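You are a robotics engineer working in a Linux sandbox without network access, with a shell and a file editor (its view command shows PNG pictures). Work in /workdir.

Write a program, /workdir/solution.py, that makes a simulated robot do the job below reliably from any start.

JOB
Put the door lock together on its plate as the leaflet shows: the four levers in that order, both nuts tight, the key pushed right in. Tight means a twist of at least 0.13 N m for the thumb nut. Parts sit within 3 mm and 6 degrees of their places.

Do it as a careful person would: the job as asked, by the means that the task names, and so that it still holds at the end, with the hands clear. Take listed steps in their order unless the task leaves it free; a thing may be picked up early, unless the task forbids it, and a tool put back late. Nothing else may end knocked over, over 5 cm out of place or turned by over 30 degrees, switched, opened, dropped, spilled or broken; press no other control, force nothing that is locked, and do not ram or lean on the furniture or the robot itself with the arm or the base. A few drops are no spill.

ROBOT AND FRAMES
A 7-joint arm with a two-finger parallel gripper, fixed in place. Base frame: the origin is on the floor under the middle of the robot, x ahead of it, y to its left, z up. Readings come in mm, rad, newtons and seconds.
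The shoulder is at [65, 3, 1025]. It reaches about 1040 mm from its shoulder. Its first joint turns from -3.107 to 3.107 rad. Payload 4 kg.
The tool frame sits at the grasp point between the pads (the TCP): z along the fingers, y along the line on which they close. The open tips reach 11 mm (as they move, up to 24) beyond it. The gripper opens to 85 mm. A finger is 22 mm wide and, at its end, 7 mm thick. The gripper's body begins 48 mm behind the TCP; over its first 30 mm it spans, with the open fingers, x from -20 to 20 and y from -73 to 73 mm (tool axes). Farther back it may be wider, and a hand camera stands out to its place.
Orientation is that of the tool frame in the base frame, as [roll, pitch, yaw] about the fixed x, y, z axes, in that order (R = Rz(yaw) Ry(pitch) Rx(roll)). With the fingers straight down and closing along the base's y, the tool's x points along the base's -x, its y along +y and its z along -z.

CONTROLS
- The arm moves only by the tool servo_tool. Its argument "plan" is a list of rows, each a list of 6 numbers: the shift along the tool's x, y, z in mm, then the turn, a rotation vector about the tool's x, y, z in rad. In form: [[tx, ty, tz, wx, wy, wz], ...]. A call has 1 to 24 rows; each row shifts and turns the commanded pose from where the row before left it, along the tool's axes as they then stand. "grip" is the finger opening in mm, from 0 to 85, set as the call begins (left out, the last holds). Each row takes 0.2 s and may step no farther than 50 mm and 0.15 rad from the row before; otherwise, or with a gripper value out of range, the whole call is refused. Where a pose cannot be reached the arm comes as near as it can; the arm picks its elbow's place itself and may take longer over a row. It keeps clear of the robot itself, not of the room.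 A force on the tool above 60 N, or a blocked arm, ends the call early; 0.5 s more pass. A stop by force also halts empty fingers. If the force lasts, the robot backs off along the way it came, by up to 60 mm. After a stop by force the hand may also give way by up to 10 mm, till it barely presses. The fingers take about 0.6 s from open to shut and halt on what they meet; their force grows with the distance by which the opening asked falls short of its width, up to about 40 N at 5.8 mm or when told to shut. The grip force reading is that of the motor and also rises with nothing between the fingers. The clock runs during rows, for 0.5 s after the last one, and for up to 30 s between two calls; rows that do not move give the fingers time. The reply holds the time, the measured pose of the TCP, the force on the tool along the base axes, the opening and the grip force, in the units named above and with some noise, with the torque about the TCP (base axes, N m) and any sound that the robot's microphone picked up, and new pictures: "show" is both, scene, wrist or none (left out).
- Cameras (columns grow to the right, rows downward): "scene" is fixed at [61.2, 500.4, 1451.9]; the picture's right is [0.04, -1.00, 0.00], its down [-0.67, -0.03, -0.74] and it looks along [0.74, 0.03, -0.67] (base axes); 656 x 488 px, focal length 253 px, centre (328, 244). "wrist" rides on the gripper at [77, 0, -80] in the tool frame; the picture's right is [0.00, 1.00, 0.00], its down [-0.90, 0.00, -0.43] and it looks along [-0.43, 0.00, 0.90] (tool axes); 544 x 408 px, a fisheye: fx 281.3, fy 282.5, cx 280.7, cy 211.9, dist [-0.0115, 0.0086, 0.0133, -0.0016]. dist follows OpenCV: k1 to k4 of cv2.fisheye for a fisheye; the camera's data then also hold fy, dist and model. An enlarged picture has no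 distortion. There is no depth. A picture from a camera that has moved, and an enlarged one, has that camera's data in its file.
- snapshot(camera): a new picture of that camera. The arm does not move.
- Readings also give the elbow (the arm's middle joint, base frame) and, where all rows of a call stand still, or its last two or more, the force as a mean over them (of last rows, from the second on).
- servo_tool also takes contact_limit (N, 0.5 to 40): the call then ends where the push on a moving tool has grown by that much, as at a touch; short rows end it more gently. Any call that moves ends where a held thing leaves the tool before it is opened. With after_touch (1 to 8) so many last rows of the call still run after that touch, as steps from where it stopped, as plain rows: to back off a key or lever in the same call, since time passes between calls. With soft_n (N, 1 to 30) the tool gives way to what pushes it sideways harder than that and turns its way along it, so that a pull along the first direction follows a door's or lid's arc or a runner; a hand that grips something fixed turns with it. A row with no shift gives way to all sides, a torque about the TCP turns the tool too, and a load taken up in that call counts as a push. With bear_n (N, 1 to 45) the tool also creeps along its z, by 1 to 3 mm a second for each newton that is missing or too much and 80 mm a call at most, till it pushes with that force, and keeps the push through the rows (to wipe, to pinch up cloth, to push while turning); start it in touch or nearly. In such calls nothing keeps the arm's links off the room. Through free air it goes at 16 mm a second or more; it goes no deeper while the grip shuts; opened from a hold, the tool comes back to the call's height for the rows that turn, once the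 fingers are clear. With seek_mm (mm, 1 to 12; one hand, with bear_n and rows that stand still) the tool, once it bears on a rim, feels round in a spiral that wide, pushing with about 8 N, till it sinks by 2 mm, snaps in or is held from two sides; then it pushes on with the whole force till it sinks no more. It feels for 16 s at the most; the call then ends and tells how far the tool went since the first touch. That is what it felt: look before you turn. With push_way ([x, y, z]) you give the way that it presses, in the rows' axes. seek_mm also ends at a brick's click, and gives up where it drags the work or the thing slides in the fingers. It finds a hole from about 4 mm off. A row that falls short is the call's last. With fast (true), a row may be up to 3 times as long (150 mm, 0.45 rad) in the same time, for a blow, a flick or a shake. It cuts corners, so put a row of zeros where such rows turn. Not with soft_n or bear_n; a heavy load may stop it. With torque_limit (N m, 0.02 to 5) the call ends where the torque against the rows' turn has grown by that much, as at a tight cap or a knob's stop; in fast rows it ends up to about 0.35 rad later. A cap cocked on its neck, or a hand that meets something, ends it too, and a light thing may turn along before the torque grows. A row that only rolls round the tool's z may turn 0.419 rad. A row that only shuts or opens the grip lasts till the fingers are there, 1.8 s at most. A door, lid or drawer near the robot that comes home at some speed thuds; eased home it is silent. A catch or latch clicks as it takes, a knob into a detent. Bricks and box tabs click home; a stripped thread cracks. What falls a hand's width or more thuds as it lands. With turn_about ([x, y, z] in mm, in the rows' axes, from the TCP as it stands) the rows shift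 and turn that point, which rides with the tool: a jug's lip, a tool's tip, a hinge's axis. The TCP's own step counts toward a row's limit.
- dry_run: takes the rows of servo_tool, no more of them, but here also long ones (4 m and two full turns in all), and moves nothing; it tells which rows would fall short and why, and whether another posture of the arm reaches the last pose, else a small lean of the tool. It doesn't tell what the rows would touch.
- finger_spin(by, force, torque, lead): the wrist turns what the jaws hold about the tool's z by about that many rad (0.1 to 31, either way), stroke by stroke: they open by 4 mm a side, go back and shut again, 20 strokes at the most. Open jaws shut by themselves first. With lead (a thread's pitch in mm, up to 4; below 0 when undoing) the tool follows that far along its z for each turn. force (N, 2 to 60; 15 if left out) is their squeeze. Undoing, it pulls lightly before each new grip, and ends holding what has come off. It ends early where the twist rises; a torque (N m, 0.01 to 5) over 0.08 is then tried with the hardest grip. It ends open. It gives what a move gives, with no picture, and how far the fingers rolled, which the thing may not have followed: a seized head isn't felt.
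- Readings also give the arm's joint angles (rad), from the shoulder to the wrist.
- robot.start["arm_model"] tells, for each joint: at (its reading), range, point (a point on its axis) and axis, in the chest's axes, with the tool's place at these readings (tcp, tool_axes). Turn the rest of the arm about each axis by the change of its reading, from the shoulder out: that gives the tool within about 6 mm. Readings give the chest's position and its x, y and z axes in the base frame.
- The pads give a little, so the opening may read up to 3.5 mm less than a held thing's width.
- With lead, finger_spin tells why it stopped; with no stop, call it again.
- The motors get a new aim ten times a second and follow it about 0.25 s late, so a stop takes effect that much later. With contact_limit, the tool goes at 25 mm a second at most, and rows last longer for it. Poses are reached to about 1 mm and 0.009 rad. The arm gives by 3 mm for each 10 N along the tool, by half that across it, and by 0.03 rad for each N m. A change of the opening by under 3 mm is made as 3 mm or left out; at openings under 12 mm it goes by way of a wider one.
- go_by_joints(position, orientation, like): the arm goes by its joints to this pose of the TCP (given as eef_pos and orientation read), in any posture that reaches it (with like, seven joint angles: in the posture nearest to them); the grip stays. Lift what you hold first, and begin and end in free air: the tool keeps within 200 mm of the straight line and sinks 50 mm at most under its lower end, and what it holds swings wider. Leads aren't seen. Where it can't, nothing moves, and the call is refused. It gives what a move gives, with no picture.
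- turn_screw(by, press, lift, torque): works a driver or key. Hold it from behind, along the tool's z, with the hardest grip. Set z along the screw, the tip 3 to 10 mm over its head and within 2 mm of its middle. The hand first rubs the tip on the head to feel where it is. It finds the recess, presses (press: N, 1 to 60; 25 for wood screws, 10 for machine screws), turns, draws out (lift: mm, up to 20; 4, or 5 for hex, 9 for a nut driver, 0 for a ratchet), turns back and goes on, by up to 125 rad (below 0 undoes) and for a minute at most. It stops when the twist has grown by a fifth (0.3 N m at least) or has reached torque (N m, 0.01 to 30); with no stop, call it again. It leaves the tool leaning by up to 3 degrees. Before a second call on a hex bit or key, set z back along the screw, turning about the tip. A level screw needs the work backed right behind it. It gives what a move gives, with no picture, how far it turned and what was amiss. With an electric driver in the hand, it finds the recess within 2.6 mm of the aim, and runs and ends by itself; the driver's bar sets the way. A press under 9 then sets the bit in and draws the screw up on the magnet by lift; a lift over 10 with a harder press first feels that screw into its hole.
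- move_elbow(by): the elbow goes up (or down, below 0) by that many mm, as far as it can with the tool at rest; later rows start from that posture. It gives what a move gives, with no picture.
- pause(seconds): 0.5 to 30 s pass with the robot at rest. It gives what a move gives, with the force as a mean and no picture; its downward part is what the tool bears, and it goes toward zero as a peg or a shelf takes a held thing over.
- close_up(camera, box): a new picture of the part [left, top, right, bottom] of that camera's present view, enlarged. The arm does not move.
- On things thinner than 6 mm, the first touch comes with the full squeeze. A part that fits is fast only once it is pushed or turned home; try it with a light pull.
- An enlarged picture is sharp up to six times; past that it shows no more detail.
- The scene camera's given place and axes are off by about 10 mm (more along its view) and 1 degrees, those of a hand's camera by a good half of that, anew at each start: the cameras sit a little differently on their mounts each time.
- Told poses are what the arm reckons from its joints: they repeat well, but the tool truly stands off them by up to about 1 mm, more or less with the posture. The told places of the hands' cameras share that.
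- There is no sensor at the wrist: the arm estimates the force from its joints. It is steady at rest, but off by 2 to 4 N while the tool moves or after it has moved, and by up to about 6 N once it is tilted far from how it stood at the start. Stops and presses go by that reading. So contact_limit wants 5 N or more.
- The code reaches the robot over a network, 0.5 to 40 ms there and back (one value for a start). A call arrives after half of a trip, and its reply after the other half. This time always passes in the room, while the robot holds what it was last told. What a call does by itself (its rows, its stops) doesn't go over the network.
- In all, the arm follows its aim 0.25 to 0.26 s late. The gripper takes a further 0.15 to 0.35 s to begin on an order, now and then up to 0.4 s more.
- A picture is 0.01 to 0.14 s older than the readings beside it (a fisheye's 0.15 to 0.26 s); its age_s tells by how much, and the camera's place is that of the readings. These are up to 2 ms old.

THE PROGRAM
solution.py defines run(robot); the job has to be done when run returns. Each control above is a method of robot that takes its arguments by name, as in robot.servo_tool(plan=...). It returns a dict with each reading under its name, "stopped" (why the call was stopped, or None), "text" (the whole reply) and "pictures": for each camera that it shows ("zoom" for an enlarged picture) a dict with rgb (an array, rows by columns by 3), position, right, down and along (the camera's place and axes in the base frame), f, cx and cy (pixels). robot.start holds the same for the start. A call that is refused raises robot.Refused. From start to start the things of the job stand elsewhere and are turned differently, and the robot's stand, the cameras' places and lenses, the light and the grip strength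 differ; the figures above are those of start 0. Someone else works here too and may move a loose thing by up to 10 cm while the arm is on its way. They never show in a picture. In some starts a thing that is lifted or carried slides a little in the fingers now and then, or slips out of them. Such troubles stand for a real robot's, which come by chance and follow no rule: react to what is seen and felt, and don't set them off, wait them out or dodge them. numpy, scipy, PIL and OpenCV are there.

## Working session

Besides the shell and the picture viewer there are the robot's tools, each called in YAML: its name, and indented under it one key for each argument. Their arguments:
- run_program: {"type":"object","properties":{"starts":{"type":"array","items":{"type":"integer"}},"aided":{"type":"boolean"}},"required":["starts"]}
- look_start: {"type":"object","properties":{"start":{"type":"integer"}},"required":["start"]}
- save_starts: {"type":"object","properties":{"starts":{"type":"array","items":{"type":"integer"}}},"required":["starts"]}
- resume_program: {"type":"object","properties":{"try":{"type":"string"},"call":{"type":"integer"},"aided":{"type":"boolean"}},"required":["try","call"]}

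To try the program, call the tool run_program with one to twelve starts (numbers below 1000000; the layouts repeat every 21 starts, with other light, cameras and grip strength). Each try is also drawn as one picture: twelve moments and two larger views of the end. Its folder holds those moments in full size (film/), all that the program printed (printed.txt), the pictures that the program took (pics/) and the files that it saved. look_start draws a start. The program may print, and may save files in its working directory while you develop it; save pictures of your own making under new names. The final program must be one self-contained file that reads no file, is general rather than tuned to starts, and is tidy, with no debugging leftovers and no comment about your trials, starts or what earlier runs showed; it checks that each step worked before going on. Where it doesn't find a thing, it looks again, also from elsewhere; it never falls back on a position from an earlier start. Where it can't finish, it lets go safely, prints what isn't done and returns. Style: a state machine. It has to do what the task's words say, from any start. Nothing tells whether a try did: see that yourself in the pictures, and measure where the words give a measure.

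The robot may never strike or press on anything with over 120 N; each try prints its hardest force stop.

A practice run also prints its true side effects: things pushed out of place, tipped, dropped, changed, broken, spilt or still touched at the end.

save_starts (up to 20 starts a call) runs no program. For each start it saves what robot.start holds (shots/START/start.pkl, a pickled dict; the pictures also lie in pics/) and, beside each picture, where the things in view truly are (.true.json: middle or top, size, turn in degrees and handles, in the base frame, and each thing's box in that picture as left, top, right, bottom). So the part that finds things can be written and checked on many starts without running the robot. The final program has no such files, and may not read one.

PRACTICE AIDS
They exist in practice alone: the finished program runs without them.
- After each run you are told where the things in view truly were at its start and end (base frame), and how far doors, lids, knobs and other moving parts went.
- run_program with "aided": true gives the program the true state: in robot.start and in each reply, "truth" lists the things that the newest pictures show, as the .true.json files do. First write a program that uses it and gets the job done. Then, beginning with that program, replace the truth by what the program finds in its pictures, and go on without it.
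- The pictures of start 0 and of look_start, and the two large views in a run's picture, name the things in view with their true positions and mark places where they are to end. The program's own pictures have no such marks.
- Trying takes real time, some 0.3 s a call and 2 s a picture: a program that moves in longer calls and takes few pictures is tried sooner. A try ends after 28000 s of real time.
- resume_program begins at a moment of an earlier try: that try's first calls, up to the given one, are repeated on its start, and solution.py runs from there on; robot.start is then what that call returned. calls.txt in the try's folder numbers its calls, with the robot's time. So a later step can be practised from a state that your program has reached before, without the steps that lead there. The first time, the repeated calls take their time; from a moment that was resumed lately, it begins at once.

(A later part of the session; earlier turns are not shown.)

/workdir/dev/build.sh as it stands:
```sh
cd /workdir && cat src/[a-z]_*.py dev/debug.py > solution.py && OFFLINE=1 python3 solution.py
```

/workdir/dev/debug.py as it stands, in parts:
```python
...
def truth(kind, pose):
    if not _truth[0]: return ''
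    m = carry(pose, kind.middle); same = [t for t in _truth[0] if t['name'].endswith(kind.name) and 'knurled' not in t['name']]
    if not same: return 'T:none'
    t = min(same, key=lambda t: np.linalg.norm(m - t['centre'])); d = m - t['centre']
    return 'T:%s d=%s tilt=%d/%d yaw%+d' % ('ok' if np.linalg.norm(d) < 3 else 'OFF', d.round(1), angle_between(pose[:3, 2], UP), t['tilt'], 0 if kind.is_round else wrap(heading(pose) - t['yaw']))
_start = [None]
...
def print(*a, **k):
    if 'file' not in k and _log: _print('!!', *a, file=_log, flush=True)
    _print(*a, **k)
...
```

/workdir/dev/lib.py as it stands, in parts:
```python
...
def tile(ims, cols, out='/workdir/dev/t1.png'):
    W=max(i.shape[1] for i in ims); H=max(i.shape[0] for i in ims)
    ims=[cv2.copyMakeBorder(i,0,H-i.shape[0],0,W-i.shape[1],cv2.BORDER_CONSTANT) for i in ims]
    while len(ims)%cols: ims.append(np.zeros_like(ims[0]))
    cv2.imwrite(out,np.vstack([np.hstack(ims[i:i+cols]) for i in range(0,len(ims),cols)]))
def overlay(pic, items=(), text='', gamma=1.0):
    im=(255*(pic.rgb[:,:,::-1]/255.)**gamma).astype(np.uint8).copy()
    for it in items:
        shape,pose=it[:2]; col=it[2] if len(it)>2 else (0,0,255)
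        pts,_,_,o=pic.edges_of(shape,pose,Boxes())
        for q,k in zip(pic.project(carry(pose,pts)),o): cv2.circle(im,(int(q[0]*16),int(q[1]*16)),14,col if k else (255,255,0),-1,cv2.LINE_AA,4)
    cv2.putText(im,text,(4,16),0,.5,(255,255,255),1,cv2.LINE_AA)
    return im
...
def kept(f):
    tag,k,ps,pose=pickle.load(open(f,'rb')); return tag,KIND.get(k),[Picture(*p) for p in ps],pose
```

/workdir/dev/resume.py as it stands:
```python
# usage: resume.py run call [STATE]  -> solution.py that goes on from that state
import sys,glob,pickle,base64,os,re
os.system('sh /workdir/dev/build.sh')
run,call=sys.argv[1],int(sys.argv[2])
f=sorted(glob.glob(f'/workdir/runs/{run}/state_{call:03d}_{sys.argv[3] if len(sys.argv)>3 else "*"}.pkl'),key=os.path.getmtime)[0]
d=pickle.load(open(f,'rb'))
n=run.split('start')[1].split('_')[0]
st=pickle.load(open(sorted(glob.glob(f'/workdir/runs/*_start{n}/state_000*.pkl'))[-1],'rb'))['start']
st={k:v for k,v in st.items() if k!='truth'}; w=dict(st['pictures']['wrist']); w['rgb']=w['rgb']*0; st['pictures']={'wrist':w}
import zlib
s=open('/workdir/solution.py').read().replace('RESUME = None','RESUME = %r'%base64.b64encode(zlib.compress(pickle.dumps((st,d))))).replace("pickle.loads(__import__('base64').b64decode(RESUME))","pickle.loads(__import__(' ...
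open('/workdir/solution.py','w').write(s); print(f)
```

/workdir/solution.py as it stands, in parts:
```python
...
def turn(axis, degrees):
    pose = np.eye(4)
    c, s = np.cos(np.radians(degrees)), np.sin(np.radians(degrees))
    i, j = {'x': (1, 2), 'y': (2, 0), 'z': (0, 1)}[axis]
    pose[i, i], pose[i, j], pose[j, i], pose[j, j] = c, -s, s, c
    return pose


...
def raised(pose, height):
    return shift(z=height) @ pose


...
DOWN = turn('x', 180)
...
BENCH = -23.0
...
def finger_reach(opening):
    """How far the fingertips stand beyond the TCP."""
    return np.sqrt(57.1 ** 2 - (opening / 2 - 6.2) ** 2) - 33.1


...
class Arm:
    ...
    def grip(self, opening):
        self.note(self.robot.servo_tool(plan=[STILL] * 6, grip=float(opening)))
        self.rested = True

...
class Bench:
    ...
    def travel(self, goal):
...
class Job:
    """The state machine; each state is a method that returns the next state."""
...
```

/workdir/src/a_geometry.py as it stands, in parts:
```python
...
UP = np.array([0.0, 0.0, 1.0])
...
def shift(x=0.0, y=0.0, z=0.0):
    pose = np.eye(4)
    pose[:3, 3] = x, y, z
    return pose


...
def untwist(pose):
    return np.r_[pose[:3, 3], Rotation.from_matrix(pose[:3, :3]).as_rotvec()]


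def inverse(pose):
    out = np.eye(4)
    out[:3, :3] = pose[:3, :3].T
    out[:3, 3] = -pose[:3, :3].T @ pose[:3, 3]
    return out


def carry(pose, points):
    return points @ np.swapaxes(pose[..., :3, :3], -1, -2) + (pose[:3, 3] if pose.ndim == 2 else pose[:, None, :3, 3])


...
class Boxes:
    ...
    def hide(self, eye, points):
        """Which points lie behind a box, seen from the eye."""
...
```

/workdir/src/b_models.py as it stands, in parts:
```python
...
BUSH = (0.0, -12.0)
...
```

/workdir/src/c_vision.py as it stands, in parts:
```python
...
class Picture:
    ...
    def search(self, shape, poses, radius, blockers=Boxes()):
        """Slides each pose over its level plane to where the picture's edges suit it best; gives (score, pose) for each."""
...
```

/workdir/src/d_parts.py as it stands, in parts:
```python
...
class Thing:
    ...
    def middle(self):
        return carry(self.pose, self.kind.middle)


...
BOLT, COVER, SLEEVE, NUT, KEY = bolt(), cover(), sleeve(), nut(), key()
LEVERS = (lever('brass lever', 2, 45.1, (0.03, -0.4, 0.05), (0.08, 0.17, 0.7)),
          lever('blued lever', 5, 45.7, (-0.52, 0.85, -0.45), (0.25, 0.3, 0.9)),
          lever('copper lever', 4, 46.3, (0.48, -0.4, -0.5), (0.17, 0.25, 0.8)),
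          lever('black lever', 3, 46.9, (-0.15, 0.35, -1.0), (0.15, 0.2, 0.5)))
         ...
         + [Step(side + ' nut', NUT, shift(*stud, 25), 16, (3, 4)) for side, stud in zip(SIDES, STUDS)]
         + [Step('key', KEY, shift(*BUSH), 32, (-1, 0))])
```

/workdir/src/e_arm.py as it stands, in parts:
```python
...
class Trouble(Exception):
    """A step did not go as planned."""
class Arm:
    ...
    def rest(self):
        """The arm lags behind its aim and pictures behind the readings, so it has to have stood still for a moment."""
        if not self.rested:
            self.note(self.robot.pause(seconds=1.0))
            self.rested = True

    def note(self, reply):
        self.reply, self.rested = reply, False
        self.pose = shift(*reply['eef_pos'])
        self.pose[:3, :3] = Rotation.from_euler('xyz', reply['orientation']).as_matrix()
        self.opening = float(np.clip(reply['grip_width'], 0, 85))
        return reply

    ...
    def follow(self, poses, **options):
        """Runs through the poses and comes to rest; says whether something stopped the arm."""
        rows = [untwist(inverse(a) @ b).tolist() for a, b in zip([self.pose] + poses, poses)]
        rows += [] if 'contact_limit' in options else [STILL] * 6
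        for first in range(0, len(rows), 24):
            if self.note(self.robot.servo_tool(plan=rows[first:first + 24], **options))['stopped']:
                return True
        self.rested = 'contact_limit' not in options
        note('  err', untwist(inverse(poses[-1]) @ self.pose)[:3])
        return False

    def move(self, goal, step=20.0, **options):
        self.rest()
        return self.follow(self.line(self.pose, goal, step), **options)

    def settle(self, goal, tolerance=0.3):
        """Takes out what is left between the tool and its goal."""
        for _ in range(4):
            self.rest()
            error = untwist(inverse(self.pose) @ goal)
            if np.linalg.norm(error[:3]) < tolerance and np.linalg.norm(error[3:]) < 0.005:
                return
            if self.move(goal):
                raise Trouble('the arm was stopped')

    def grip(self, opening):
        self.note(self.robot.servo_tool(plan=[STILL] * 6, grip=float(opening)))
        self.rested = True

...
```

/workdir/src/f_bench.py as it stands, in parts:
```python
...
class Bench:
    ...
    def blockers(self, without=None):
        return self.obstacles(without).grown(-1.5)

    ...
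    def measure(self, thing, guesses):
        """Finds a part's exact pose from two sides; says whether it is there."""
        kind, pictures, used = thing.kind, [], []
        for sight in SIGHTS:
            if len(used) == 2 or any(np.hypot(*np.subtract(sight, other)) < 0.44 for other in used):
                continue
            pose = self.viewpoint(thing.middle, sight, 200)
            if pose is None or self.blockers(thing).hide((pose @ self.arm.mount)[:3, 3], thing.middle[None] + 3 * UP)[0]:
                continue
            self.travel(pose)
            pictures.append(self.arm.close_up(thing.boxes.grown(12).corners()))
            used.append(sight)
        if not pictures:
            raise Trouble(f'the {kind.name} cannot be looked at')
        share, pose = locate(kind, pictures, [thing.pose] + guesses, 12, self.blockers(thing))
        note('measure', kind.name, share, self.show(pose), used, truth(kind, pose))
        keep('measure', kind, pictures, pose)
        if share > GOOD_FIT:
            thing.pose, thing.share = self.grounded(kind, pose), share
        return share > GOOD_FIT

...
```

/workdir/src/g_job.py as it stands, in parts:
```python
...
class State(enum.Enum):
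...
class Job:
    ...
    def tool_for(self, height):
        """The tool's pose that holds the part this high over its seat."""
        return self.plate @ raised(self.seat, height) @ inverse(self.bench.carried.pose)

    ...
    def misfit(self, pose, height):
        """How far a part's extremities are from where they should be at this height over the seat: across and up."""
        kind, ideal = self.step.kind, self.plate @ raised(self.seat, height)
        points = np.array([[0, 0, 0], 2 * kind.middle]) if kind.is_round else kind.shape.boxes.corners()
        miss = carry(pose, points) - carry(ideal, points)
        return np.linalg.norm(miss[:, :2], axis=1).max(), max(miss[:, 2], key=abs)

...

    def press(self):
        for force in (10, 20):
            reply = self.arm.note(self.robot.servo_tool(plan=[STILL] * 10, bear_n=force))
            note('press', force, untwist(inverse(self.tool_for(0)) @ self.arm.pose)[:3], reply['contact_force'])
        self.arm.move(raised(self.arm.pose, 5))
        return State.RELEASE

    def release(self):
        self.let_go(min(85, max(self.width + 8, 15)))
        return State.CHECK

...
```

```bash
cd /workdir && cat runs/021_start3/log.txt | cut -c1-220
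```

```text
== LOCATE key t=1138 call 456 cpu 1
  err [-1.27 -0.66 -0.09]
  err [0.74 0.   0.5 ]
measure key 0.69 [265.9 -84.9 -19.6  -0.3  -0.2  -0.7] [(0.3, 0.05), (-0.3, 0.5)] T:OFF d=[-0.4 -2.6  2. ] tilt=0/0 yaw+0
== PICK key t=1147 call 462 cpu 1
grasp -0.19 [  0.    0.   69.8 180.    0.    0. ] 3.4 15.4
  err [-1.37  0.38 -0.2 ]
last look 0.84 [-0.55  0.47  0.01 -0.    0.    0.02]
  err [0.7  0.04 0.21]
  err [0.05 0.14 0.71]
  err [ 0.4  -0.07  0.21]
  err [-0.73  0.35  0.21]
  err [-0.23  0.    0.1 ]
  err [-0.16 -0.07  0.2 ]
at grasp [-0.16 -0.07  0.2  -0.   -0.   -0.  ] [-2.1, 1.6, -0.1]
gripped 3.9 24.0 [-2.2, 1.6, -0.1]
  err [-0.14 -0.99 -0.51]
== ALIGN key t=1172 call 474 cpu 1
  err [ 0.61  0.34 -0.31]
held 0.99 [-0.09  0.54  0.27 -0.03 -0.23  1.37] T:ok d=[-0.8 -1.7  1.6] tilt=0/0 yaw-1
plate 0.95 [-0.28  0.13  0.    0.    0.    0.04]
== INSERT key t=1178 call 477 cpu 1
  err [ 0.18 -0.41  0.26]
  err [ 0.18 -0.41 -0.74]
  err [-0.48  0.63  0.45]
  err [0.3  0.44 0.06]
  err [ 0.1   0.08 -2.24]
inserted False -1.0 [ 0.1   0.08 -2.24] [-1.6, 0.3, 3.7] misfit 0.56 2.33
== PRESS key t=1189 call 482 cpu 1
press 10 [ 0.19 -0.55 -1.24] [-2.9, -0.8, 9.6]
press 20 [ 0.27 -1.19 -1.24] [-4.6, -1.7, 19.8]
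  err [-0.04  0.16  5.1 ]
== RELEASE key t=1198 call 486 cpu 1
  err [0.32 0.58 7.9 ]
== CHECK key t=1204 call 488 cpu 1
  err [-0.07  0.29 -0.19]
  err [0.42 0.25 0.06]
measure key 0.65 [  1.2 -12.    2.   -0.2  -0.4   0.7] [(0.3, 0.05), (-0.3, 0.5)] T:OFF d=[-0.4 -2.6  2.6] tilt=0/0 yaw+0
check key True 1.32 2.14 None
!! check: the key does not sit right
== FINISH key t=1211 call 492 cpu 1
  err [-0.04 -0.11  0.1 ]
!! Not done: key
```

```bash
cd /workdir && cat > dev/sub.py <<'E'
def sub(f,a,b):
    f='/workdir/src/'+f if '/' not in f else f
    s=open(f).read(); assert s.count(a)==1,(f,s.count(a),a[:60]); open(f,'w').write(s.replace(a,b))
def between(f,a,b,new):
    f='/workdir/src/'+f if '/' not in f else f
    s=open(f).read(); i=s.index(a); j=s.index(b,i+1) if b else len(s); open(f,'w').write(s[:i]+new+s[j:])
E
python3 - <<'E'
exec(open('dev/sub.py').read())
sub('e_arm.py',"        note('  err', untwist(inverse(poses[-1]) @ self.pose)[:3])\n","")
between('e_arm.py','    def settle','    def grip','''    def settle(self, goal):
        """Takes out what is left between the tool and its goal."""
        for _ in range(4):
            self.rest()
            error = untwist(inverse(self.pose) @ goal)
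            if np.linalg.norm(error / (0.35, 0.35, 0.6, 0.007, 0.007, 0.007)) < 1:
                return
            if self.move(goal):
                raise Trouble('the arm was stopped')

''')
sub('d_parts.py',"shift(*BUSH), 32, (-1, 0))","shift(*BUSH, 1.5), 31, (2, 3))")
between('g_job.py','    def press','    def release','''    def press(self):
        """Pushes the key down until it bears on the plate."""
        bears = self.arm.move(self.tool_for(-9), 1, contact_limit=15)
        self.arm.rest()
        note('press', bears, self.misfit(self.arm.pose @ self.bench.carried.pose, 0), self.arm.reply['contact_force'])
        if not bears or self.misfit(self.arm.pose @ self.bench.carried.pose, 0)[1] > 2.5:
            raise Trouble('the key does not go right in')
        return State.RELEASE

''')
sub('dev/debug.py',"'ok' if np.linalg.norm(d) < 3 else","'ok' if np.linalg.norm(d) < 3 + 1.5 * (kind is KEY) else")
E
cat > dev/brief.py <<'E'
import sys,glob,re
for f in sorted(glob.glob(f'/workdir/runs/{sys.argv[1]}/log.txt')):
    L=open(f).read().splitlines(); print('##',f.split('/')[-2],[l for l in L if l.startswith('==')][-1][3:]); st=''
    for l in L:
        if l.startswith('=='): st=' '.join(l.split(' t=')[0].split()[1:])+' c'+l.split('call ')[1].split()[0]
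        bad=l.startswith('!!') and 'assembled' not in l or 'sound' in l or l.startswith('== SET_DOWN') or ('stopped' in l and 'force on the tool changed' not in l and 'finger_spin' not in l)
        if l.startswith(('measure','held')) and 'T:OFF' in l: bad=True
        if l.startswith('held'):
            v=[float(x) for x in re.search(r'\[(.*?)\]',l).group(1).split()]
            if max(map(abs,v[:3]))>2.2 or max(map(abs,v[3:]))>4 or float(l.split()[1])<.6: bad=True
        if bad: print('  ',st,'|',l[:150])
E
sh dev/build.sh
```

```text
(no output)
```

run_program:
  starts: [0,1,2,4,5,6]
  aided: true

```text
start 0: the program ran to its end; ended at 215 s after 143 calls; force stops 0; side effects: none; picture: runs/022_start0/film.png
truly, at the start (base frame, mm): lock bolt middle [299.0, 403.0, 746.0], turned 16.0 degrees; brass lever middle [377.0, 548.0, 749.0], turned -45.0 degrees; blued lever middle [276.0, 453.0, 749.0], turned -50.0 degrees; copper lever middle [448.0, 591.0, 749.0], turned -49.0 degrees; black lever middle [343.0, 510.0, 749.0], turned -41.0 degrees; spacer sleeve middle [338.0, 341.0, 751.0], turned 68.0 degrees; spacer sleeve middle [434.0, 316.0, 753.0], turned -1.0 degrees; lock cover middle [678.0, 290.0, 752.0], turned -131.0 degrees; door key middle [628.0, 168.0, 775.0], turned -45.0 degrees; thumb nut middle [431.0, 243.0, 748.0], turned 147.0 degrees; thumb nut middle [544.0, 201.0, 748.0], turned 33.0 degrees; green drawer middle [733.0, 108.0, 784.0], turned -45.0 degrees
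truly, at the end (base frame, mm): lock bolt middle [521.0, 417.0, 769.0], turned -45.0 degrees; brass lever middle [377.0, 548.0, 749.0], turned -45.0 degrees; blued lever middle [276.0, 453.0, 749.0], turned -50.0 degrees; copper lever middle [448.0, 591.0, 749.0], turned -49.0 degrees; black lever middle [343.0, 510.0, 749.0], turned -41.0 degrees; spacer sleeve middle [338.0, 341.0, 751.0], turned 68.0 degrees; spacer sleeve middle [434.0, 316.0, 753.0], turned -1.0 degrees; lock cover middle [678.0, 290.0, 752.0], turned -131.0 degrees; door key middle [628.0, 168.0, 775.0], turned -45.0 degrees; thumb nut middle [431.0, 243.0, 748.0], turned 147.0 degrees; thumb nut middle [544.0, 201.0, 748.0], turned 33.0 degrees
check: the bolt cannot be looked at
locate: the bolt is not to be seen
locate: the bolt is not to be seen
locate: the bolt is not to be seen
Not done: bolt, brass lever, blued lever, copper lever, black lever, left sleeve, right sleeve, cover, left nut, right nut, key

start 1: the program ran to its end; ended at 204 s after 141 calls; force stops 0; side effects: none; picture: runs/022_start1/film.png
truly, at the start (base frame, mm): lock bolt middle [284.0, 483.0, 746.0], turned 137.0 degrees; brass lever middle [363.0, 607.0, 749.0], turned -39.0 degrees; blued lever middle [291.0, 532.0, 749.0], turned -45.0 degrees; copper lever middle [461.0, 636.0, 747.0], turned -70.0 degrees; black lever middle [328.0, 571.0, 749.0], turned -37.0 degrees; spacer sleeve middle [643.0, 138.0, 751.0], turned -48.0 degrees; spacer sleeve middle [526.0, 331.0, 751.0], turned -134.0 degrees; lock cover middle [648.0, 353.0, 752.0], turned -19.0 degrees; door key middle [628.0, 239.0, 775.0], turned -45.0 degrees; thumb nut middle [482.0, 348.0, 748.0], turned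 -18.0 degrees; thumb nut middle [578.0, 278.0, 748.0], turned -97.0 degrees; leaflet middle [638.0, 623.0, 995.0], turned -45.0 degrees; green drawer middle [733.0, 179.0, 784.0], turned -45.0 degrees; teal drawer middle [811.0, 257.0, 784.0], turned -45.0 degrees
truly, at the end (base frame, mm): lock bolt middle [520.0, 487.0, 769.0], turned -45.0 degrees; brass lever middle [363.0, 607.0, 749.0], turned -39.0 degrees; blued lever middle [291.0, 532.0, 749.0], turned -45.0 degrees; copper lever middle [461.0, 636.0, 747.0], turned -70.0 degrees; black lever middle [328.0, 571.0, 749.0], turned -37.0 degrees; spacer sleeve middle [643.0, 138.0, 751.0], turned -48.0 degrees; spacer sleeve middle [526.0, 331.0, 751.0], turned -134.0 degrees; lock cover middle [648.0, 353.0, 752.0], turned -19.0 degrees; door key middle [628.0, 239.0, 775.0], turned -45.0 degrees; thumb nut middle [482.0, 348.0, 748.0], turned -18.0 degrees; thumb nut middle [578.0, 278.0, 748.0], turned -97.0 degrees
check: the bolt cannot be looked at
locate: the bolt is not to be seen
locate: the bolt is not to be seen
locate: the bolt is not to be seen
Not done: bolt, brass lever, blued lever, copper lever, black lever, left sleeve, right sleeve, cover, left nut, right nut, key

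start 2: the program ran to its end; ended at 246 s after 145 calls; force stops 0; side effects: none; picture: runs/022_start2/film.png
truly, at the start (base frame, mm): lock bolt middle [315.0, 501.0, 757.0], turned 4.0 degrees; brass lever middle [306.0, 661.0, 749.0], turned -44.0 degrees; blued lever middle [210.0, 575.0, 747.0], turned -53.0 degrees; copper lever middle [363.0, 737.0, 749.0], turned -51.0 degrees; black lever middle [256.0, 634.0, 749.0], turned -49.0 degrees; spacer sleeve middle [639.0, 379.0, 751.0], turned 168.0 degrees; lock cover middle [578.0, 471.0, 752.0], turned 8.0 degrees; door key middle [557.0, 309.0, 775.0], turned -45.0 degrees; thumb nut middle [476.0, 388.0, 748.0], turned -4.0 degrees; thumb nut middle [370.0, 355.0, 748.0], turned -132.0 degrees; knurled nut middle [7.0, 693.0, 749.0], turned 135.0 degrees; knurled nut middle [46.0, 732.0, 749.0], turned 135.0 degrees
truly, at the end (base frame, mm): lock bolt middle [450.0, 558.0, 769.0], turned -45.0 degrees; brass lever middle [306.0, 661.0, 749.0], turned -44.0 degrees; blued lever middle [210.0, 575.0, 747.0], turned -53.0 degrees; copper lever middle [363.0, 737.0, 749.0], turned -51.0 degrees; black lever middle [256.0, 634.0, 749.0], turned -49.0 degrees; spacer sleeve middle [639.0, 379.0, 751.0], turned 168.0 degrees; spacer sleeve middle [451.0, 640.0, 751.0], turned 18.0 degrees; lock cover middle [578.0, 471.0, 752.0], turned 8.0 degrees; door key middle [557.0, 309.0, 775.0], turned -45.0 degrees; thumb nut middle [476.0, 388.0, 748.0], turned -4.0 degrees; thumb nut middle [370.0, 355.0, 748.0], turned -132.0 degrees
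check: the bolt cannot be looked at
locate: the bolt cannot be looked at
locate: the bolt cannot be looked at
locate: the bolt cannot be looked at
locate: the bolt cannot be looked at
locate: the bolt cannot be looked at
locate: the bolt cannot be looked at
locate: the bolt cannot be looked at
Not done: bolt, brass lever, blued lever, copper lever, black lever, left sleeve, right sleeve, cover, left nut, right nut, key

start 4: the program ran to its end; ended at 233 s after 144 calls; force stops 0; side effects: none; picture: runs/022_start4/film.png
truly, at the start (base frame, mm): lock bolt middle [465.0, 287.0, 746.0], turned -108.0 degrees; brass lever middle [386.0, 560.0, 749.0], turned -49.0 degrees; blued lever middle [331.0, 439.0, 747.0], turned -51.0 degrees; copper lever middle [429.0, 617.0, 750.0], turned -53.0 degrees; black lever middle [365.0, 485.0, 748.0], turned -38.0 degrees; spacer sleeve middle [365.0, 290.0, 751.0], turned 30.0 degrees; spacer sleeve middle [543.0, 507.0, 751.0], turned -108.0 degrees; lock cover middle [649.0, 319.0, 752.0], turned 46.0 degrees; door key middle [628.0, 168.0, 775.0], turned -45.0 degrees; thumb nut middle [529.0, 173.0, 748.0], turned 141.0 degrees; thumb nut middle [529.0, 108.0, 748.0], turned -108.0 degrees; green drawer middle [733.0, 108.0, 784.0], turned -45.0 degrees; teal drawer middle [811.0, 186.0, 784.0], turned -45.0 degrees; leaflet middle [638.0, 553.0, 995.0], turned -45.0 degrees
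truly, at the end (base frame, mm): lock bolt middle [520.0, 417.0, 769.0], turned -45.0 degrees; brass lever middle [386.0, 560.0, 749.0], turned -49.0 degrees; blued lever middle [331.0, 439.0, 747.0], turned -51.0 degrees; copper lever middle [429.0, 617.0, 750.0], turned -53.0 degrees; black lever middle [365.0, 485.0, 748.0], turned -38.0 degrees; spacer sleeve middle [365.0, 290.0, 751.0], turned 30.0 degrees; spacer sleeve middle [543.0, 507.0, 751.0], turned -108.0 degrees; lock cover middle [649.0, 319.0, 752.0], turned 46.0 degrees; door key middle [628.0, 168.0, 775.0], turned -45.0 degrees; thumb nut middle [529.0, 173.0, 748.0], turned 141.0 degrees; thumb nut middle [529.0, 108.0, 748.0], turned -108.0 degrees
check: the bolt cannot be looked at
locate: the bolt is not to be seen
locate: the bolt is not to be seen
locate: the bolt is not to be seen
Not done: bolt, brass lever, blued lever, copper lever, black lever, left sleeve, right sleeve, cover, left nut, right nut, key

start 5: the program ran to its end; ended at 187 s after 134 calls; force stops 0; side effects: none; picture: runs/022_start5/film.png
truly, at the start (base frame, mm): lock bolt middle [562.0, -307.0, 746.0], turned -54.0 degrees; brass lever middle [548.0, -377.0, 749.0], turned -135.0 degrees; blued lever middle [401.0, -306.0, 746.0], turned -139.0 degrees; copper lever middle [592.0, -428.0, 749.0], turned -141.0 degrees; black lever middle [480.0, -335.0, 749.0], turned -132.0 degrees; spacer sleeve middle [288.0, -472.0, 751.0], turned -35.0 degrees; spacer sleeve middle [538.0, -527.0, 751.0], turned -158.0 degrees; lock cover middle [291.0, -674.0, 752.0], turned 120.0 degrees; door key middle [168.0, -628.0, 775.0], turned -135.0 degrees; thumb nut middle [237.0, -460.0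, 748.0], turned 53.0 degrees; thumb nut middle [269.0, -509.0, 748.0], turned -169.0 degrees; leaflet middle [553.0, -638.0, 995.0], turned -135.0 degrees
truly, at the end (base frame, mm): lock bolt middle [416.0, -521.0, 769.0], turned -135.0 degrees; brass lever middle [548.0, -377.0, 749.0], turned -135.0 degrees; blued lever middle [401.0, -306.0, 746.0], turned -139.0 degrees; copper lever middle [592.0, -428.0, 749.0], turned -141.0 degrees; black lever middle [480.0, -335.0, 749.0], turned -132.0 degrees; spacer sleeve middle [288.0, -472.0, 751.0], turned -35.0 degrees; spacer sleeve middle [538.0, -527.0, 751.0], turned -158.0 degrees; lock cover middle [291.0, -674.0, 752.0], turned 120.0 degrees; door key middle [168.0, -628.0, 775.0], turned -135.0 degrees; thumb nut middle [237.0, -460.0, 748.0], turned 53.0 degrees; thumb nut middle [269.0, -509.0, 748.0], turned -169.0 degrees
check: the bolt cannot be looked at
locate: the bolt is not to be seen
locate: the bolt is not to be seen
locate: the bolt is not to be seen
Not done: bolt, brass lever, blued lever, copper lever, black lever, left sleeve, right sleeve, cover, left nut, right nut, key

start 6: the program ran to its end; ended at 184 s after 129 calls; force stops 0; side effects: none; picture: runs/022_start6/film.png
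truly, at the start (base frame, mm): lock bolt middle [275.0, 429.0, 753.0], turned -29.0 degrees; brass lever middle [224.0, 628.0, 749.0], turned -44.0 degrees; blued lever middle [133.0, 481.0, 743.0], turned -76.0 degrees; copper lever middle [295.0, 688.0, 747.0], turned -45.0 degrees; black lever middle [197.0, 579.0, 749.0], turned -42.0 degrees; spacer sleeve middle [374.0, 381.0, 751.0], turned 136.0 degrees; spacer sleeve middle [324.0, 597.0, 751.0], turned 66.0 degrees; lock cover middle [506.0, 442.0, 752.0], turned -61.0 degrees; door key middle [486.0, 239.0, 775.0], turned -45.0 degrees; thumb nut middle [365.0, 338.0, 748.0], turned 9.0 degrees; thumb nut middle [390.0, 281.0, 748.0], turned 46.0 degrees; knurled nut middle [-64.0, 622.0, 749.0], turned 135.0 degrees; knurled nut middle [-25.0, 661.0, 749.0], turned 135.0 degrees; knurled nut middle [-106.0, 665.0, 749.0], turned 135.0 degrees; brass cap middle [18.0, 704.0, 746.0], turned 135.0 degrees; knurled nut middle [-67.0, 704.0, 749.0], turned 135.0 degrees
truly, at the end (base frame, mm): lock bolt middle [379.0, 488.0, 769.0], turned -45.0 degrees; brass lever middle [224.0, 628.0, 749.0], turned -44.0 degrees; blued lever middle [133.0, 481.0, 743.0], turned -76.0 degrees; copper lever middle [295.0, 688.0, 747.0], turned -45.0 degrees; black lever middle [197.0, 579.0, 749.0], turned -42.0 degrees; spacer sleeve middle [374.0, 381.0, 751.0], turned 136.0 degrees; spacer sleeve middle [324.0, 597.0, 751.0], turned 66.0 degrees; lock cover middle [506.0, 442.0, 752.0], turned -61.0 degrees; door key middle [486.0, 239.0, 775.0], turned -45.0 degrees; thumb nut middle [365.0, 338.0, 748.0], turned 9.0 degrees; thumb nut middle [390.0, 281.0, 748.0], turned 46.0 degrees; leaflet middle [503.0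, 616.0, 995.0], turned -45.0 degrees; green drawer middle [592.0, 179.0, 784.0], turned -45.0 degrees
check: the bolt cannot be looked at
locate: the bolt is not to be seen
locate: the bolt is not to be seen
locate: the bolt is not to be seen
Not done: bolt, brass lever, blued lever, copper lever, black lever, left sleeve, right sleeve, cover, left nut, right nut, key
```

```bash
cd /workdir; python3 dev/brief.py '022_*'
```

```text
## 022_start0 FINISH bolt t=207 call 140 cpu 16
   CHECK bolt c81 | !! check: the bolt cannot be looked at
   LOCATE bolt c86 | !! locate: the bolt is not to be seen
   LOCATE bolt c112 | !! locate: the bolt is not to be seen
   LOCATE bolt c140 | !! locate: the bolt is not to be seen
   FINISH bolt c140 | !! Not done: bolt, brass lever, blued lever, copper lever, black lever, left sleeve, right sleeve, cover, left nut, right nut, key
## 022_start1 FINISH bolt t=198 call 140 cpu 20
   INSERT bolt c77 | held 0.52 [ 0.13 -0.16 -0.58 -0.41 -0.09 -0.31] T:ok d=[ 1.7 -2.1 -0.1] tilt=0/1 yaw+0
   CHECK bolt c86 | !! check: the bolt cannot be looked at
   LOCATE bolt c94 | !! locate: the bolt is not to be seen
   LOCATE bolt c122 | !! locate: the bolt is not to be seen
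   LOCATE bolt c140 | !! locate: the bolt is not to be seen
   FINISH bolt c140 | !! Not done: bolt, brass lever, blued lever, copper lever, black lever, left sleeve, right sleeve, cover, left nut, right nut, key
## 022_start2 FINISH bolt t=240 call 144 cpu 16
   SET_DOWN bolt c78 | == SET_DOWN bolt t=115 call 78 cpu 10
   CHECK bolt c120 | !! check: the bolt cannot be looked at
   LOCATE bolt c123 | !! locate: the bolt cannot be looked at
   LOCATE bolt c126 | !! locate: the bolt cannot be looked at
   LOCATE bolt c129 | !! locate: the bolt cannot be looked at
   LOCATE bolt c132 | !! locate: the bolt cannot be looked at
   LOCATE bolt c135 | !! locate: the bolt cannot be looked at
   LOCATE bolt c138 | !! locate: the bolt cannot be looked at
   LOCATE bolt c141 | !! locate: the bolt cannot be looked at
   FINISH bolt c144 | !! Not done: bolt, brass lever, blued lever, copper lever, black lever, left sleeve, right sleeve, cover, left nut, right nut, key
## 022_start4 FINISH bolt t=227 call 143 cpu 17
   CHECK bolt c96 | !! check: the bolt cannot be looked at
   LOCATE bolt c104 | !! locate: the bolt is not to be seen
   LOCATE bolt c126 | !! locate: the bolt is not to be seen
   LOCATE bolt c143 | !! locate: the bolt is not to be seen
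   FINISH bolt c143 | !! Not done: bolt, brass lever, blued lever, copper lever, black lever, left sleeve, right sleeve, cover, left nut, right nut, key
## 022_start5 FINISH bolt t=181 call 133 cpu 18
   CHECK bolt c87 | !! check: the bolt cannot be looked at
   LOCATE bolt c94 | !! locate: the bolt is not to be seen
   LOCATE bolt c114 | !! locate: the bolt is not to be seen
   LOCATE bolt c133 | !! locate: the bolt is not to be seen
   FINISH bolt c133 | !! Not done: bolt, brass lever, blued lever, copper lever, black lever, left sleeve, right sleeve, cover, left nut, right nut, key
## 022_start6 FINISH bolt t=177 call 127 cpu 17
   CHECK bolt c79 | !! check: the bolt cannot be looked at
   LOCATE bolt c87 | !! locate: the bolt is not to be seen
   LOCATE bolt c110 | !! locate: the bolt is not to be seen
   LOCATE bolt c127 | !! locate: the bolt is not to be seen
   FINISH bolt c127 | !! Not done: bolt, brass lever, blued lever, copper lever, black lever, left sleeve, right sleeve, cover, left nut, right nut, key
```

```bash
cd /workdir && python3 - <<'E'
exec(open('dev/sub.py').read())
sub('f_bench.py',"self.blockers(thing).hide((pose @ self.arm.mount)[:3, 3], thing.middle[None] + 3 * UP)[0]:","self.blockers(thing).hide((pose @ self.arm.mount)[:3, 3], outline).mean() > 0.6:")
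sub('f_bench.py',"        kind, pictures, used = thing.kind, [], []\n","        kind, pictures, used = thing.kind, [], []\n        outline = carry(thing.pose, kind.shape.points)\n")
E
sh dev/build.sh
```

```text
(no output)
```

run_program:
  starts: [4]
  aided: true

```text
start 4: the program ran to its end; ended at 437 s after 254 calls; force stops 0; side effects: none; picture: runs/023_start4/film.png
truly, at the start (base frame, mm): lock bolt middle [465.0, 287.0, 746.0], turned -108.0 degrees; brass lever middle [386.0, 560.0, 749.0], turned -49.0 degrees; blued lever middle [331.0, 439.0, 747.0], turned -51.0 degrees; copper lever middle [429.0, 617.0, 750.0], turned -53.0 degrees; black lever middle [365.0, 485.0, 748.0], turned -38.0 degrees; spacer sleeve middle [365.0, 290.0, 751.0], turned 30.0 degrees; spacer sleeve middle [543.0, 507.0, 751.0], turned -108.0 degrees; lock cover middle [649.0, 319.0, 752.0], turned 46.0 degrees; door key middle [628.0, 168.0, 775.0], turned -45.0 degrees; thumb nut middle [529.0, 173.0, 748.0], turned 141.0 degrees; thumb nut middle [529.0, 108.0, 748.0], turned -108.0 degrees; green drawer middle [733.0, 108.0, 784.0], turned -45.0 degrees; teal drawer middle [811.0, 186.0, 784.0], turned -45.0 degrees; leaflet middle [638.0, 553.0, 995.0], turned -45.0 degrees
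truly, at the end (base frame, mm): lock bolt middle [520.0, 416.0, 769.0], turned -45.0 degrees; brass lever middle [506.0, 429.0, 768.0], turned -45.0 degrees; blued lever middle [504.0, 429.0, 771.0], turned -45.0 degrees; copper lever middle [470.0, 613.0, 741.0], turned -35.0 degrees; black lever middle [365.0, 485.0, 748.0], turned -38.0 degrees; spacer sleeve middle [365.0, 290.0, 751.0], turned 30.0 degrees; spacer sleeve middle [543.0, 507.0, 751.0], turned -108.0 degrees; lock cover middle [649.0, 319.0, 752.0], turned 46.0 degrees; door key middle [628.0, 168.0, 775.0], turned -45.0 degrees; thumb nut middle [529.0, 173.0, 748.0], turned 141.0 degrees; thumb nut middle [529.0, 108.0, 748.0], turned -108.0 degrees
pick: the copper lever is not in the fingers
pick: the copper lever cannot be reached
pick: the copper lever cannot be reached
pick: the copper lever cannot be reached
pick: the copper lever cannot be reached
pick: the copper lever cannot be reached
pick: the copper lever cannot be reached
pick: the copper lever cannot be reached
pick: the copper lever cannot be reached
pick: the copper lever cannot be reached
Not done: copper lever, black lever, left sleeve, right sleeve, cover, left nut, right nut, key
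```

```bash
cd /workdir; python3 dev/brief.py '023_*'; grep -E "^check" runs/023*/log.txt
```

```text
## 023_start4 FINISH copper lever t=433 call 253 cpu 24
   PICK copper lever c162 | !! pick: the copper lever is not in the fingers
   PICK copper lever c186 | !! pick: the copper lever cannot be reached
   PICK copper lever c194 | !! pick: the copper lever cannot be reached
   PICK copper lever c202 | !! pick: the copper lever cannot be reached
   PICK copper lever c210 | !! pick: the copper lever cannot be reached
   PICK copper lever c218 | !! pick: the copper lever cannot be reached
   PICK copper lever c226 | !! pick: the copper lever cannot be reached
   PICK copper lever c234 | !! pick: the copper lever cannot be reached
   PICK copper lever c242 | !! pick: the copper lever cannot be reached
   PICK copper lever c250 | !! pick: the copper lever cannot be reached
   FINISH copper lever c253 | !! Not done: copper lever, black lever, left sleeve, right sleeve, cover, left nut, right nut, key
check bolt True 0.68 -0.33 None
check brass lever True 1.15 -0.45 None
check blued lever True 0.43 0.66 None
```

```bash
cd /workdir && sed -n '/== LOCATE copper/,/cannot be reached/p' runs/023_start4/log.txt | cut -c1-190; python3 - <<'E'
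exec(open('/workdir/dev/lib.py').read())
fs=sorted(glob.glob('/workdir/runs/023_start4/keep_*.pkl'))
sel=[f for f in fs if kept(f)[1] is LEVERS[2]]
ims=[]
for f in sel[1:6]:
    tag,k,ps,pose=kept(f)
    for p in ps: ims.append(cv2.resize(overlay(p,[(k.shape,pose)],f.split('keep_')[1][:-4],.65),None,fx=.8,fy=.8))
tile(ims[:8],4)
E
```

```text
== LOCATE copper lever t=269 call 156 cpu 12
measure copper lever 1.06 [-220.3   93.9  -17.7  -28.8   -4.3   -7.7] [(0.3, 0.05), (-0.3, 0.5)] T:ok d=[-0.9 -0.7  0. ] tilt=29/28 yaw+0
examine black lever 1.04 [-171.9  -50.9  -10.4    3.1   10.5    7.4] T:ok d=[-0.3 -0.8  1.3] tilt=10/10 yaw+0
== PICK copper lever t=276 call 162 cpu 14
grasp 25.05 [ 27.5  -5.6  16.4 180.   60.  -90. ] 75 80.0
last look 1.06 [-0.2   0.67  0.69  0.    0.   -0.  ]
at grasp [0.22 0.28 0.54 0.   0.   0.  ] [0.0, 0.0, -0.6]
gripped 0.0 18.0 [0.4, 1.0, 3.2]
!! pick: the copper lever is not in the fingers
== RECOVER copper lever t=304 call 174 cpu 14
examine copper lever 0.85 [-188.7  113.1  -24.2   -1.4   -0.9    9.6] T:ok d=[-0.4 -0.8  0.1] tilt=1/0 yaw+0
== LOCATE copper lever t=316 call 181 cpu 14
measure copper lever 1.06 [-188.8  113.2  -23.3   -0.2    0.     9.8] [(0.3, 0.05), (-0.3, 0.5)] T:ok d=[-0.3 -0.7  0.5] tilt=0/0 yaw+0
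== PICK copper lever t=324 call 186 cpu 15
!! pick: the copper lever cannot be reached
== LOCATE copper lever t=330 call 189 cpu 15
measure copper lever 1.01 [-189.   113.   -23.1   -0.3   -0.1    9.7] [(0.3, 0.05), (-0.3, 0.5)] T:ok d=[-0.7 -0.7  0.8] tilt=0/0 yaw+0
== PICK copper lever t=336 call 194 cpu 16
!! pick: the copper lever cannot be reached
== LOCATE copper lever t=343 call 197 cpu 16
measure copper lever 1.02 [-188.9  113.1  -23.1   -0.3   -0.1    9.7] [(0.3, 0.05), (-0.3, 0.5)] T:ok d=[-0.5 -0.7  0.8] tilt=0/0 yaw+0
== PICK copper lever t=349 call 202 cpu 17
!! pick: the copper lever cannot be reached
== LOCATE copper lever t=356 call 205 cpu 17
measure copper lever 1.09 [-188.9  113.   -23.3   -0.1    0.     9.8] [(0.3, 0.05), (-0.3, 0.5)] T:ok d=[-0.6 -0.7  0.6] tilt=0/0 yaw+0
== PICK copper lever t=362 call 210 cpu 18
!! pick: the copper lever cannot be reached
== LOCATE copper lever t=369 call 213 cpu 18
measure copper lever 1.06 [-188.7  112.8  -23.5   -0.2   -0.     9.7] [(0.3, 0.05), (-0.3, 0.5)] T:ok d=[-0.6 -1.   0.4] tilt=0/0 yaw+0
== PICK copper lever t=375 call 218 cpu 19
!! pick: the copper lever cannot be reached
== LOCATE copper lever t=382 call 221 cpu 20
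measure copper lever 1.02 [-188.9  112.8  -23.2   -0.4   -0.     9.8] [(0.3, 0.05), (-0.3, 0.5)] T:ok d=[-0.7 -0.8  0.7] tilt=0/0 yaw+0
== PICK copper lever t=388 call 226 cpu 20
!! pick: the copper lever cannot be reached
== LOCATE copper lever t=394 call 229 cpu 21
measure copper lever 1.05 [-188.7  112.9  -23.3   -0.2   -0.1    9.7] [(0.3, 0.05), (-0.3, 0.5)] T:ok d=[-0.5 -0.9  0.6] tilt=0/0 yaw+0
== PICK copper lever t=400 call 234 cpu 21
!! pick: the copper lever cannot be reached
== LOCATE copper lever t=407 call 237 cpu 22
measure copper lever 1.06 [-188.6  113.   -23.2   -0.2    0.1    9.8] [(0.3, 0.05), (-0.3, 0.5)] T:ok d=[-0.3 -0.9  0.6] tilt=0/0 yaw+0
== PICK copper lever t=413 call 242 cpu 22
!! pick: the copper lever cannot be reached
== LOCATE copper lever t=420 call 245 cpu 23
measure copper lever 1.05 [-188.9  112.9  -23.3   -0.1    0.1    9.8] [(0.3, 0.05), (-0.3, 0.5)] T:ok d=[-0.6 -0.8  0.6] tilt=0/0 yaw+0
== PICK copper lever t=426 call 250 cpu 24
!! pick: the copper lever cannot be reached
```

View /workdir/dev/t1.png

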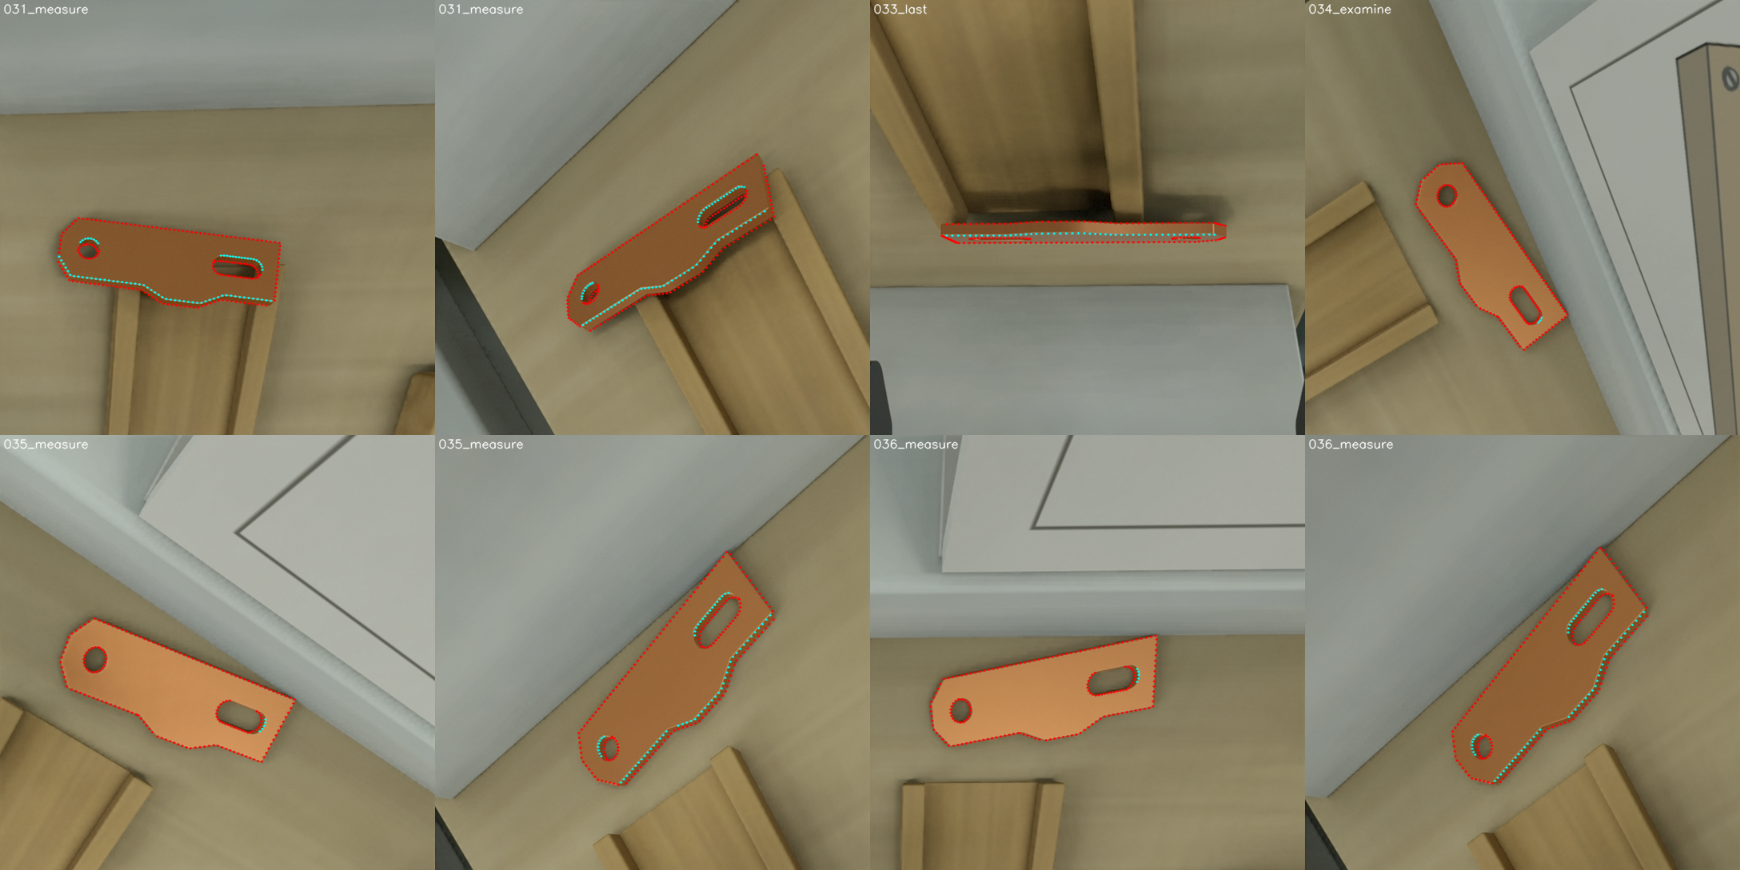

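```bash
cd /workdir && cat > dev/x_touch.py <<'E'

def locate_(self):
    arm, bench = self.arm, self.bench
    spot = bench.lock @ shift(60, -110, BENCH)
    for opening, tilt in ((0, 0), (25, 0), (50, 0), (75, 0), (85, 0), (25, 20), (25, 45), (25, -30), (75, 30), (75, 55)):
        arm.grip(opening)
        rot = turn('z', 90) @ turn('y', tilt) @ DOWN
        low = carry(rot, np.array([[11, 0, finger_reach(arm.opening)], [-11, 0, finger_reach(arm.opening)]]))[:, 2].min()
        goal = spot @ shift(z=-low) @ rot
        try:
            bench.travel(raised(goal, 12))
        except Trouble as t:
            note(opening, tilt, t); continue
        f0 = arm.reply['contact_force'][2]
        st = arm.move(raised(goal, -8), 0.7, contact_limit=6)
        z1, f1 = arm.pose[2, 3] - goal[2, 3], arm.reply['contact_force'][2] - f0
        arm.move(raised(arm.pose, -2))
        note('touch', opening, arm.opening, tilt, st, z1, f1, '|', arm.pose[2, 3] - goal[2, 3], arm.reply['contact_force'][2] - f0, arm.opening, 'bench', spot[2, 3])
        arm.move(raised(arm.pose, 25))
    return State.DONE
Job.locate = locate_
E
python3 dev/resume.py 023_start4 156 LOCATE && cat dev/x_touch.py >> solution.py; grep -h -E "^(examine|measure) (copper|blued) lever" runs/0{16,22}_start*/log.txt /dev/null | head -0; for r in runs/016_* runs/022_*; do echo -n "$r: "; for k in copper blued; do grep -E "^(measure|examine) $k lever (0.[7-9]|1)" $r/log.txt | head -1 | sed 's/.*lever [0-9.]* //; s/\].*/]/' | tr '\n' ' '; done; echo; done
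```

```text
/workdir/runs/023_start4/state_156_LOCATE.pkl
runs/016_start12: [-206.1   98.7  -18.5  -23.    -2.7   -6.1] [-211.5 -111.8  -18.7   -0.3    0.1   -3.1] 
runs/016_start13: [-170.7   95.4  -17.   -26.6   -0.9    5.8] [-165.2 -116.7  -13.8    0.5    8.6    5.5] 
runs/016_start17: [-233.    77.7  -19.3    1.2    0.6    0.7] [-207.2 -146.3  -20.3   23.8   -1.1    7.8] 
runs/016_start18: [-204.1   92.3  -17.9  -35.5   -0.3   -5.5] [-212.1 -114.7  -18.9    0.2    0.2   -0.2] 
runs/016_start4: [-220.5   95.3  -18.5  -28.4   -4.    -7.6] [-163.7 -100.5  -13.2   -1.5    8.5   -6. ] 
runs/022_start0: [-187.1   88.   -18.5    0.4   -9.5   -4.4] [-212.7 -130.3  -15.4    0.2   -0.3   -4.6] 
runs/022_start1: [-159.2   90.2  -15.8   -3.4    8.   -24.9] [-211.4 -115.7  -19.8    2.8    0.5   -0.2] 
runs/022_start2: [-202.9   83.9  -17.1    1.     0.6   -6. ] [-195.8 -139.   -16.7   23.5    3.3   -7.9] 
runs/022_start4: [-220.    94.1  -16.6  -29.1   -4.7   -7.9] [-165.1 -100.9  -13.8   -0.6    9.1   -6. ] 
runs/022_start5: [-205.    77.4  -16.8    1.4    1.3   -5.6] [-155.8 -146.9  -16.3   15.8    3.6   -3.9] 
runs/022_start6: [-211.8   93.7  -15.3  -28.8   -2.2   -1.1] [-177.4 -149.4  -21.1    3.    -0.3  -31. ] 
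```

resume_program:
  try: "023_start4"
  call: 156
  aided: true

```text
start 4: the program ran to its end; ended at 377 s after 45 calls; force stops 0; side effects: none; picture: runs/024_start4/film.png
truly, at the start (base frame, mm): lock bolt middle [465.0, 287.0, 746.0], turned -108.0 degrees; brass lever middle [386.0, 560.0, 749.0], turned -49.0 degrees; blued lever middle [331.0, 439.0, 747.0], turned -51.0 degrees; copper lever middle [429.0, 617.0, 750.0], turned -53.0 degrees; black lever middle [365.0, 485.0, 748.0], turned -38.0 degrees; spacer sleeve middle [365.0, 290.0, 751.0], turned 30.0 degrees; spacer sleeve middle [543.0, 507.0, 751.0], turned -108.0 degrees; lock cover middle [649.0, 319.0, 752.0], turned 46.0 degrees; door key middle [628.0, 168.0, 775.0], turned -45.0 degrees; thumb nut middle [529.0, 173.0, 748.0], turned 141.0 degrees; thumb nut middle [529.0, 108.0, 748.0], turned -108.0 degrees; green drawer middle [733.0, 108.0, 784.0], turned -45.0 degrees; teal drawer middle [811.0, 186.0, 784.0], turned -45.0 degrees; leaflet middle [638.0, 553.0, 995.0], turned -45.0 degrees
truly, at the end (base frame, mm): lock bolt middle [520.0, 416.0, 769.0], turned -45.0 degrees; brass lever middle [506.0, 429.0, 768.0], turned -45.0 degrees; blued lever middle [504.0, 429.0, 771.0], turned -45.0 degrees; copper lever middle [429.0, 617.0, 750.0], turned -53.0 degrees; black lever middle [365.0, 485.0, 748.0], turned -38.0 degrees; spacer sleeve middle [365.0, 290.0, 751.0], turned 30.0 degrees; spacer sleeve middle [543.0, 507.0, 751.0], turned -108.0 degrees; lock cover middle [649.0, 319.0, 752.0], turned 46.0 degrees; door key middle [628.0, 168.0, 775.0], turned -45.0 degrees; thumb nut middle [529.0, 173.0, 748.0], turned 141.0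 degrees; thumb nut middle [529.0, 108.0, 748.0], turned -108.0 degrees; green drawer middle [733.0, 108.0, 784.0], turned -45.0 degrees; leaflet middle [638.0, 553.0, 995.0], turned -45.0 degrees; teal drawer middle [811.0, 186.0, 784.0], turned -45.0 degrees
```

```bash
cd /workdir && grep -v stopped runs/024_start4/log.txt | cut -c1-200
```

```text
== LOCATE copper lever t=269 call 156 cpu 0
touch 0 0.0 0 True -0.02 1.2 | -0.02 4.5 0.0 bench 740.36
touch 25 25.2 0 True 7.58 -0.6 | 7.88 5.0 25.2 bench 740.36
touch 50 50.0 0 True 1.63 2.1 | 1.53 4.9 50.0 bench 740.36
touch 75 75.2 0 True 1.52 1.2 | 1.12 3.2 75.2 bench 740.36
touch 85 85.0 0 True 1.48 1.0 | 1.18 3.3 85.0 bench 740.36
touch 25 25.2 20 True 7.67 0.8 | 7.47 3.7 25.2 bench 740.36
25 45 there is no free way
25 -30 there is no free way
touch 75 76.0 30 True 0.62 1.2 | 0.42 6.0 76.0 bench 740.36
75 55 there is no free way
```

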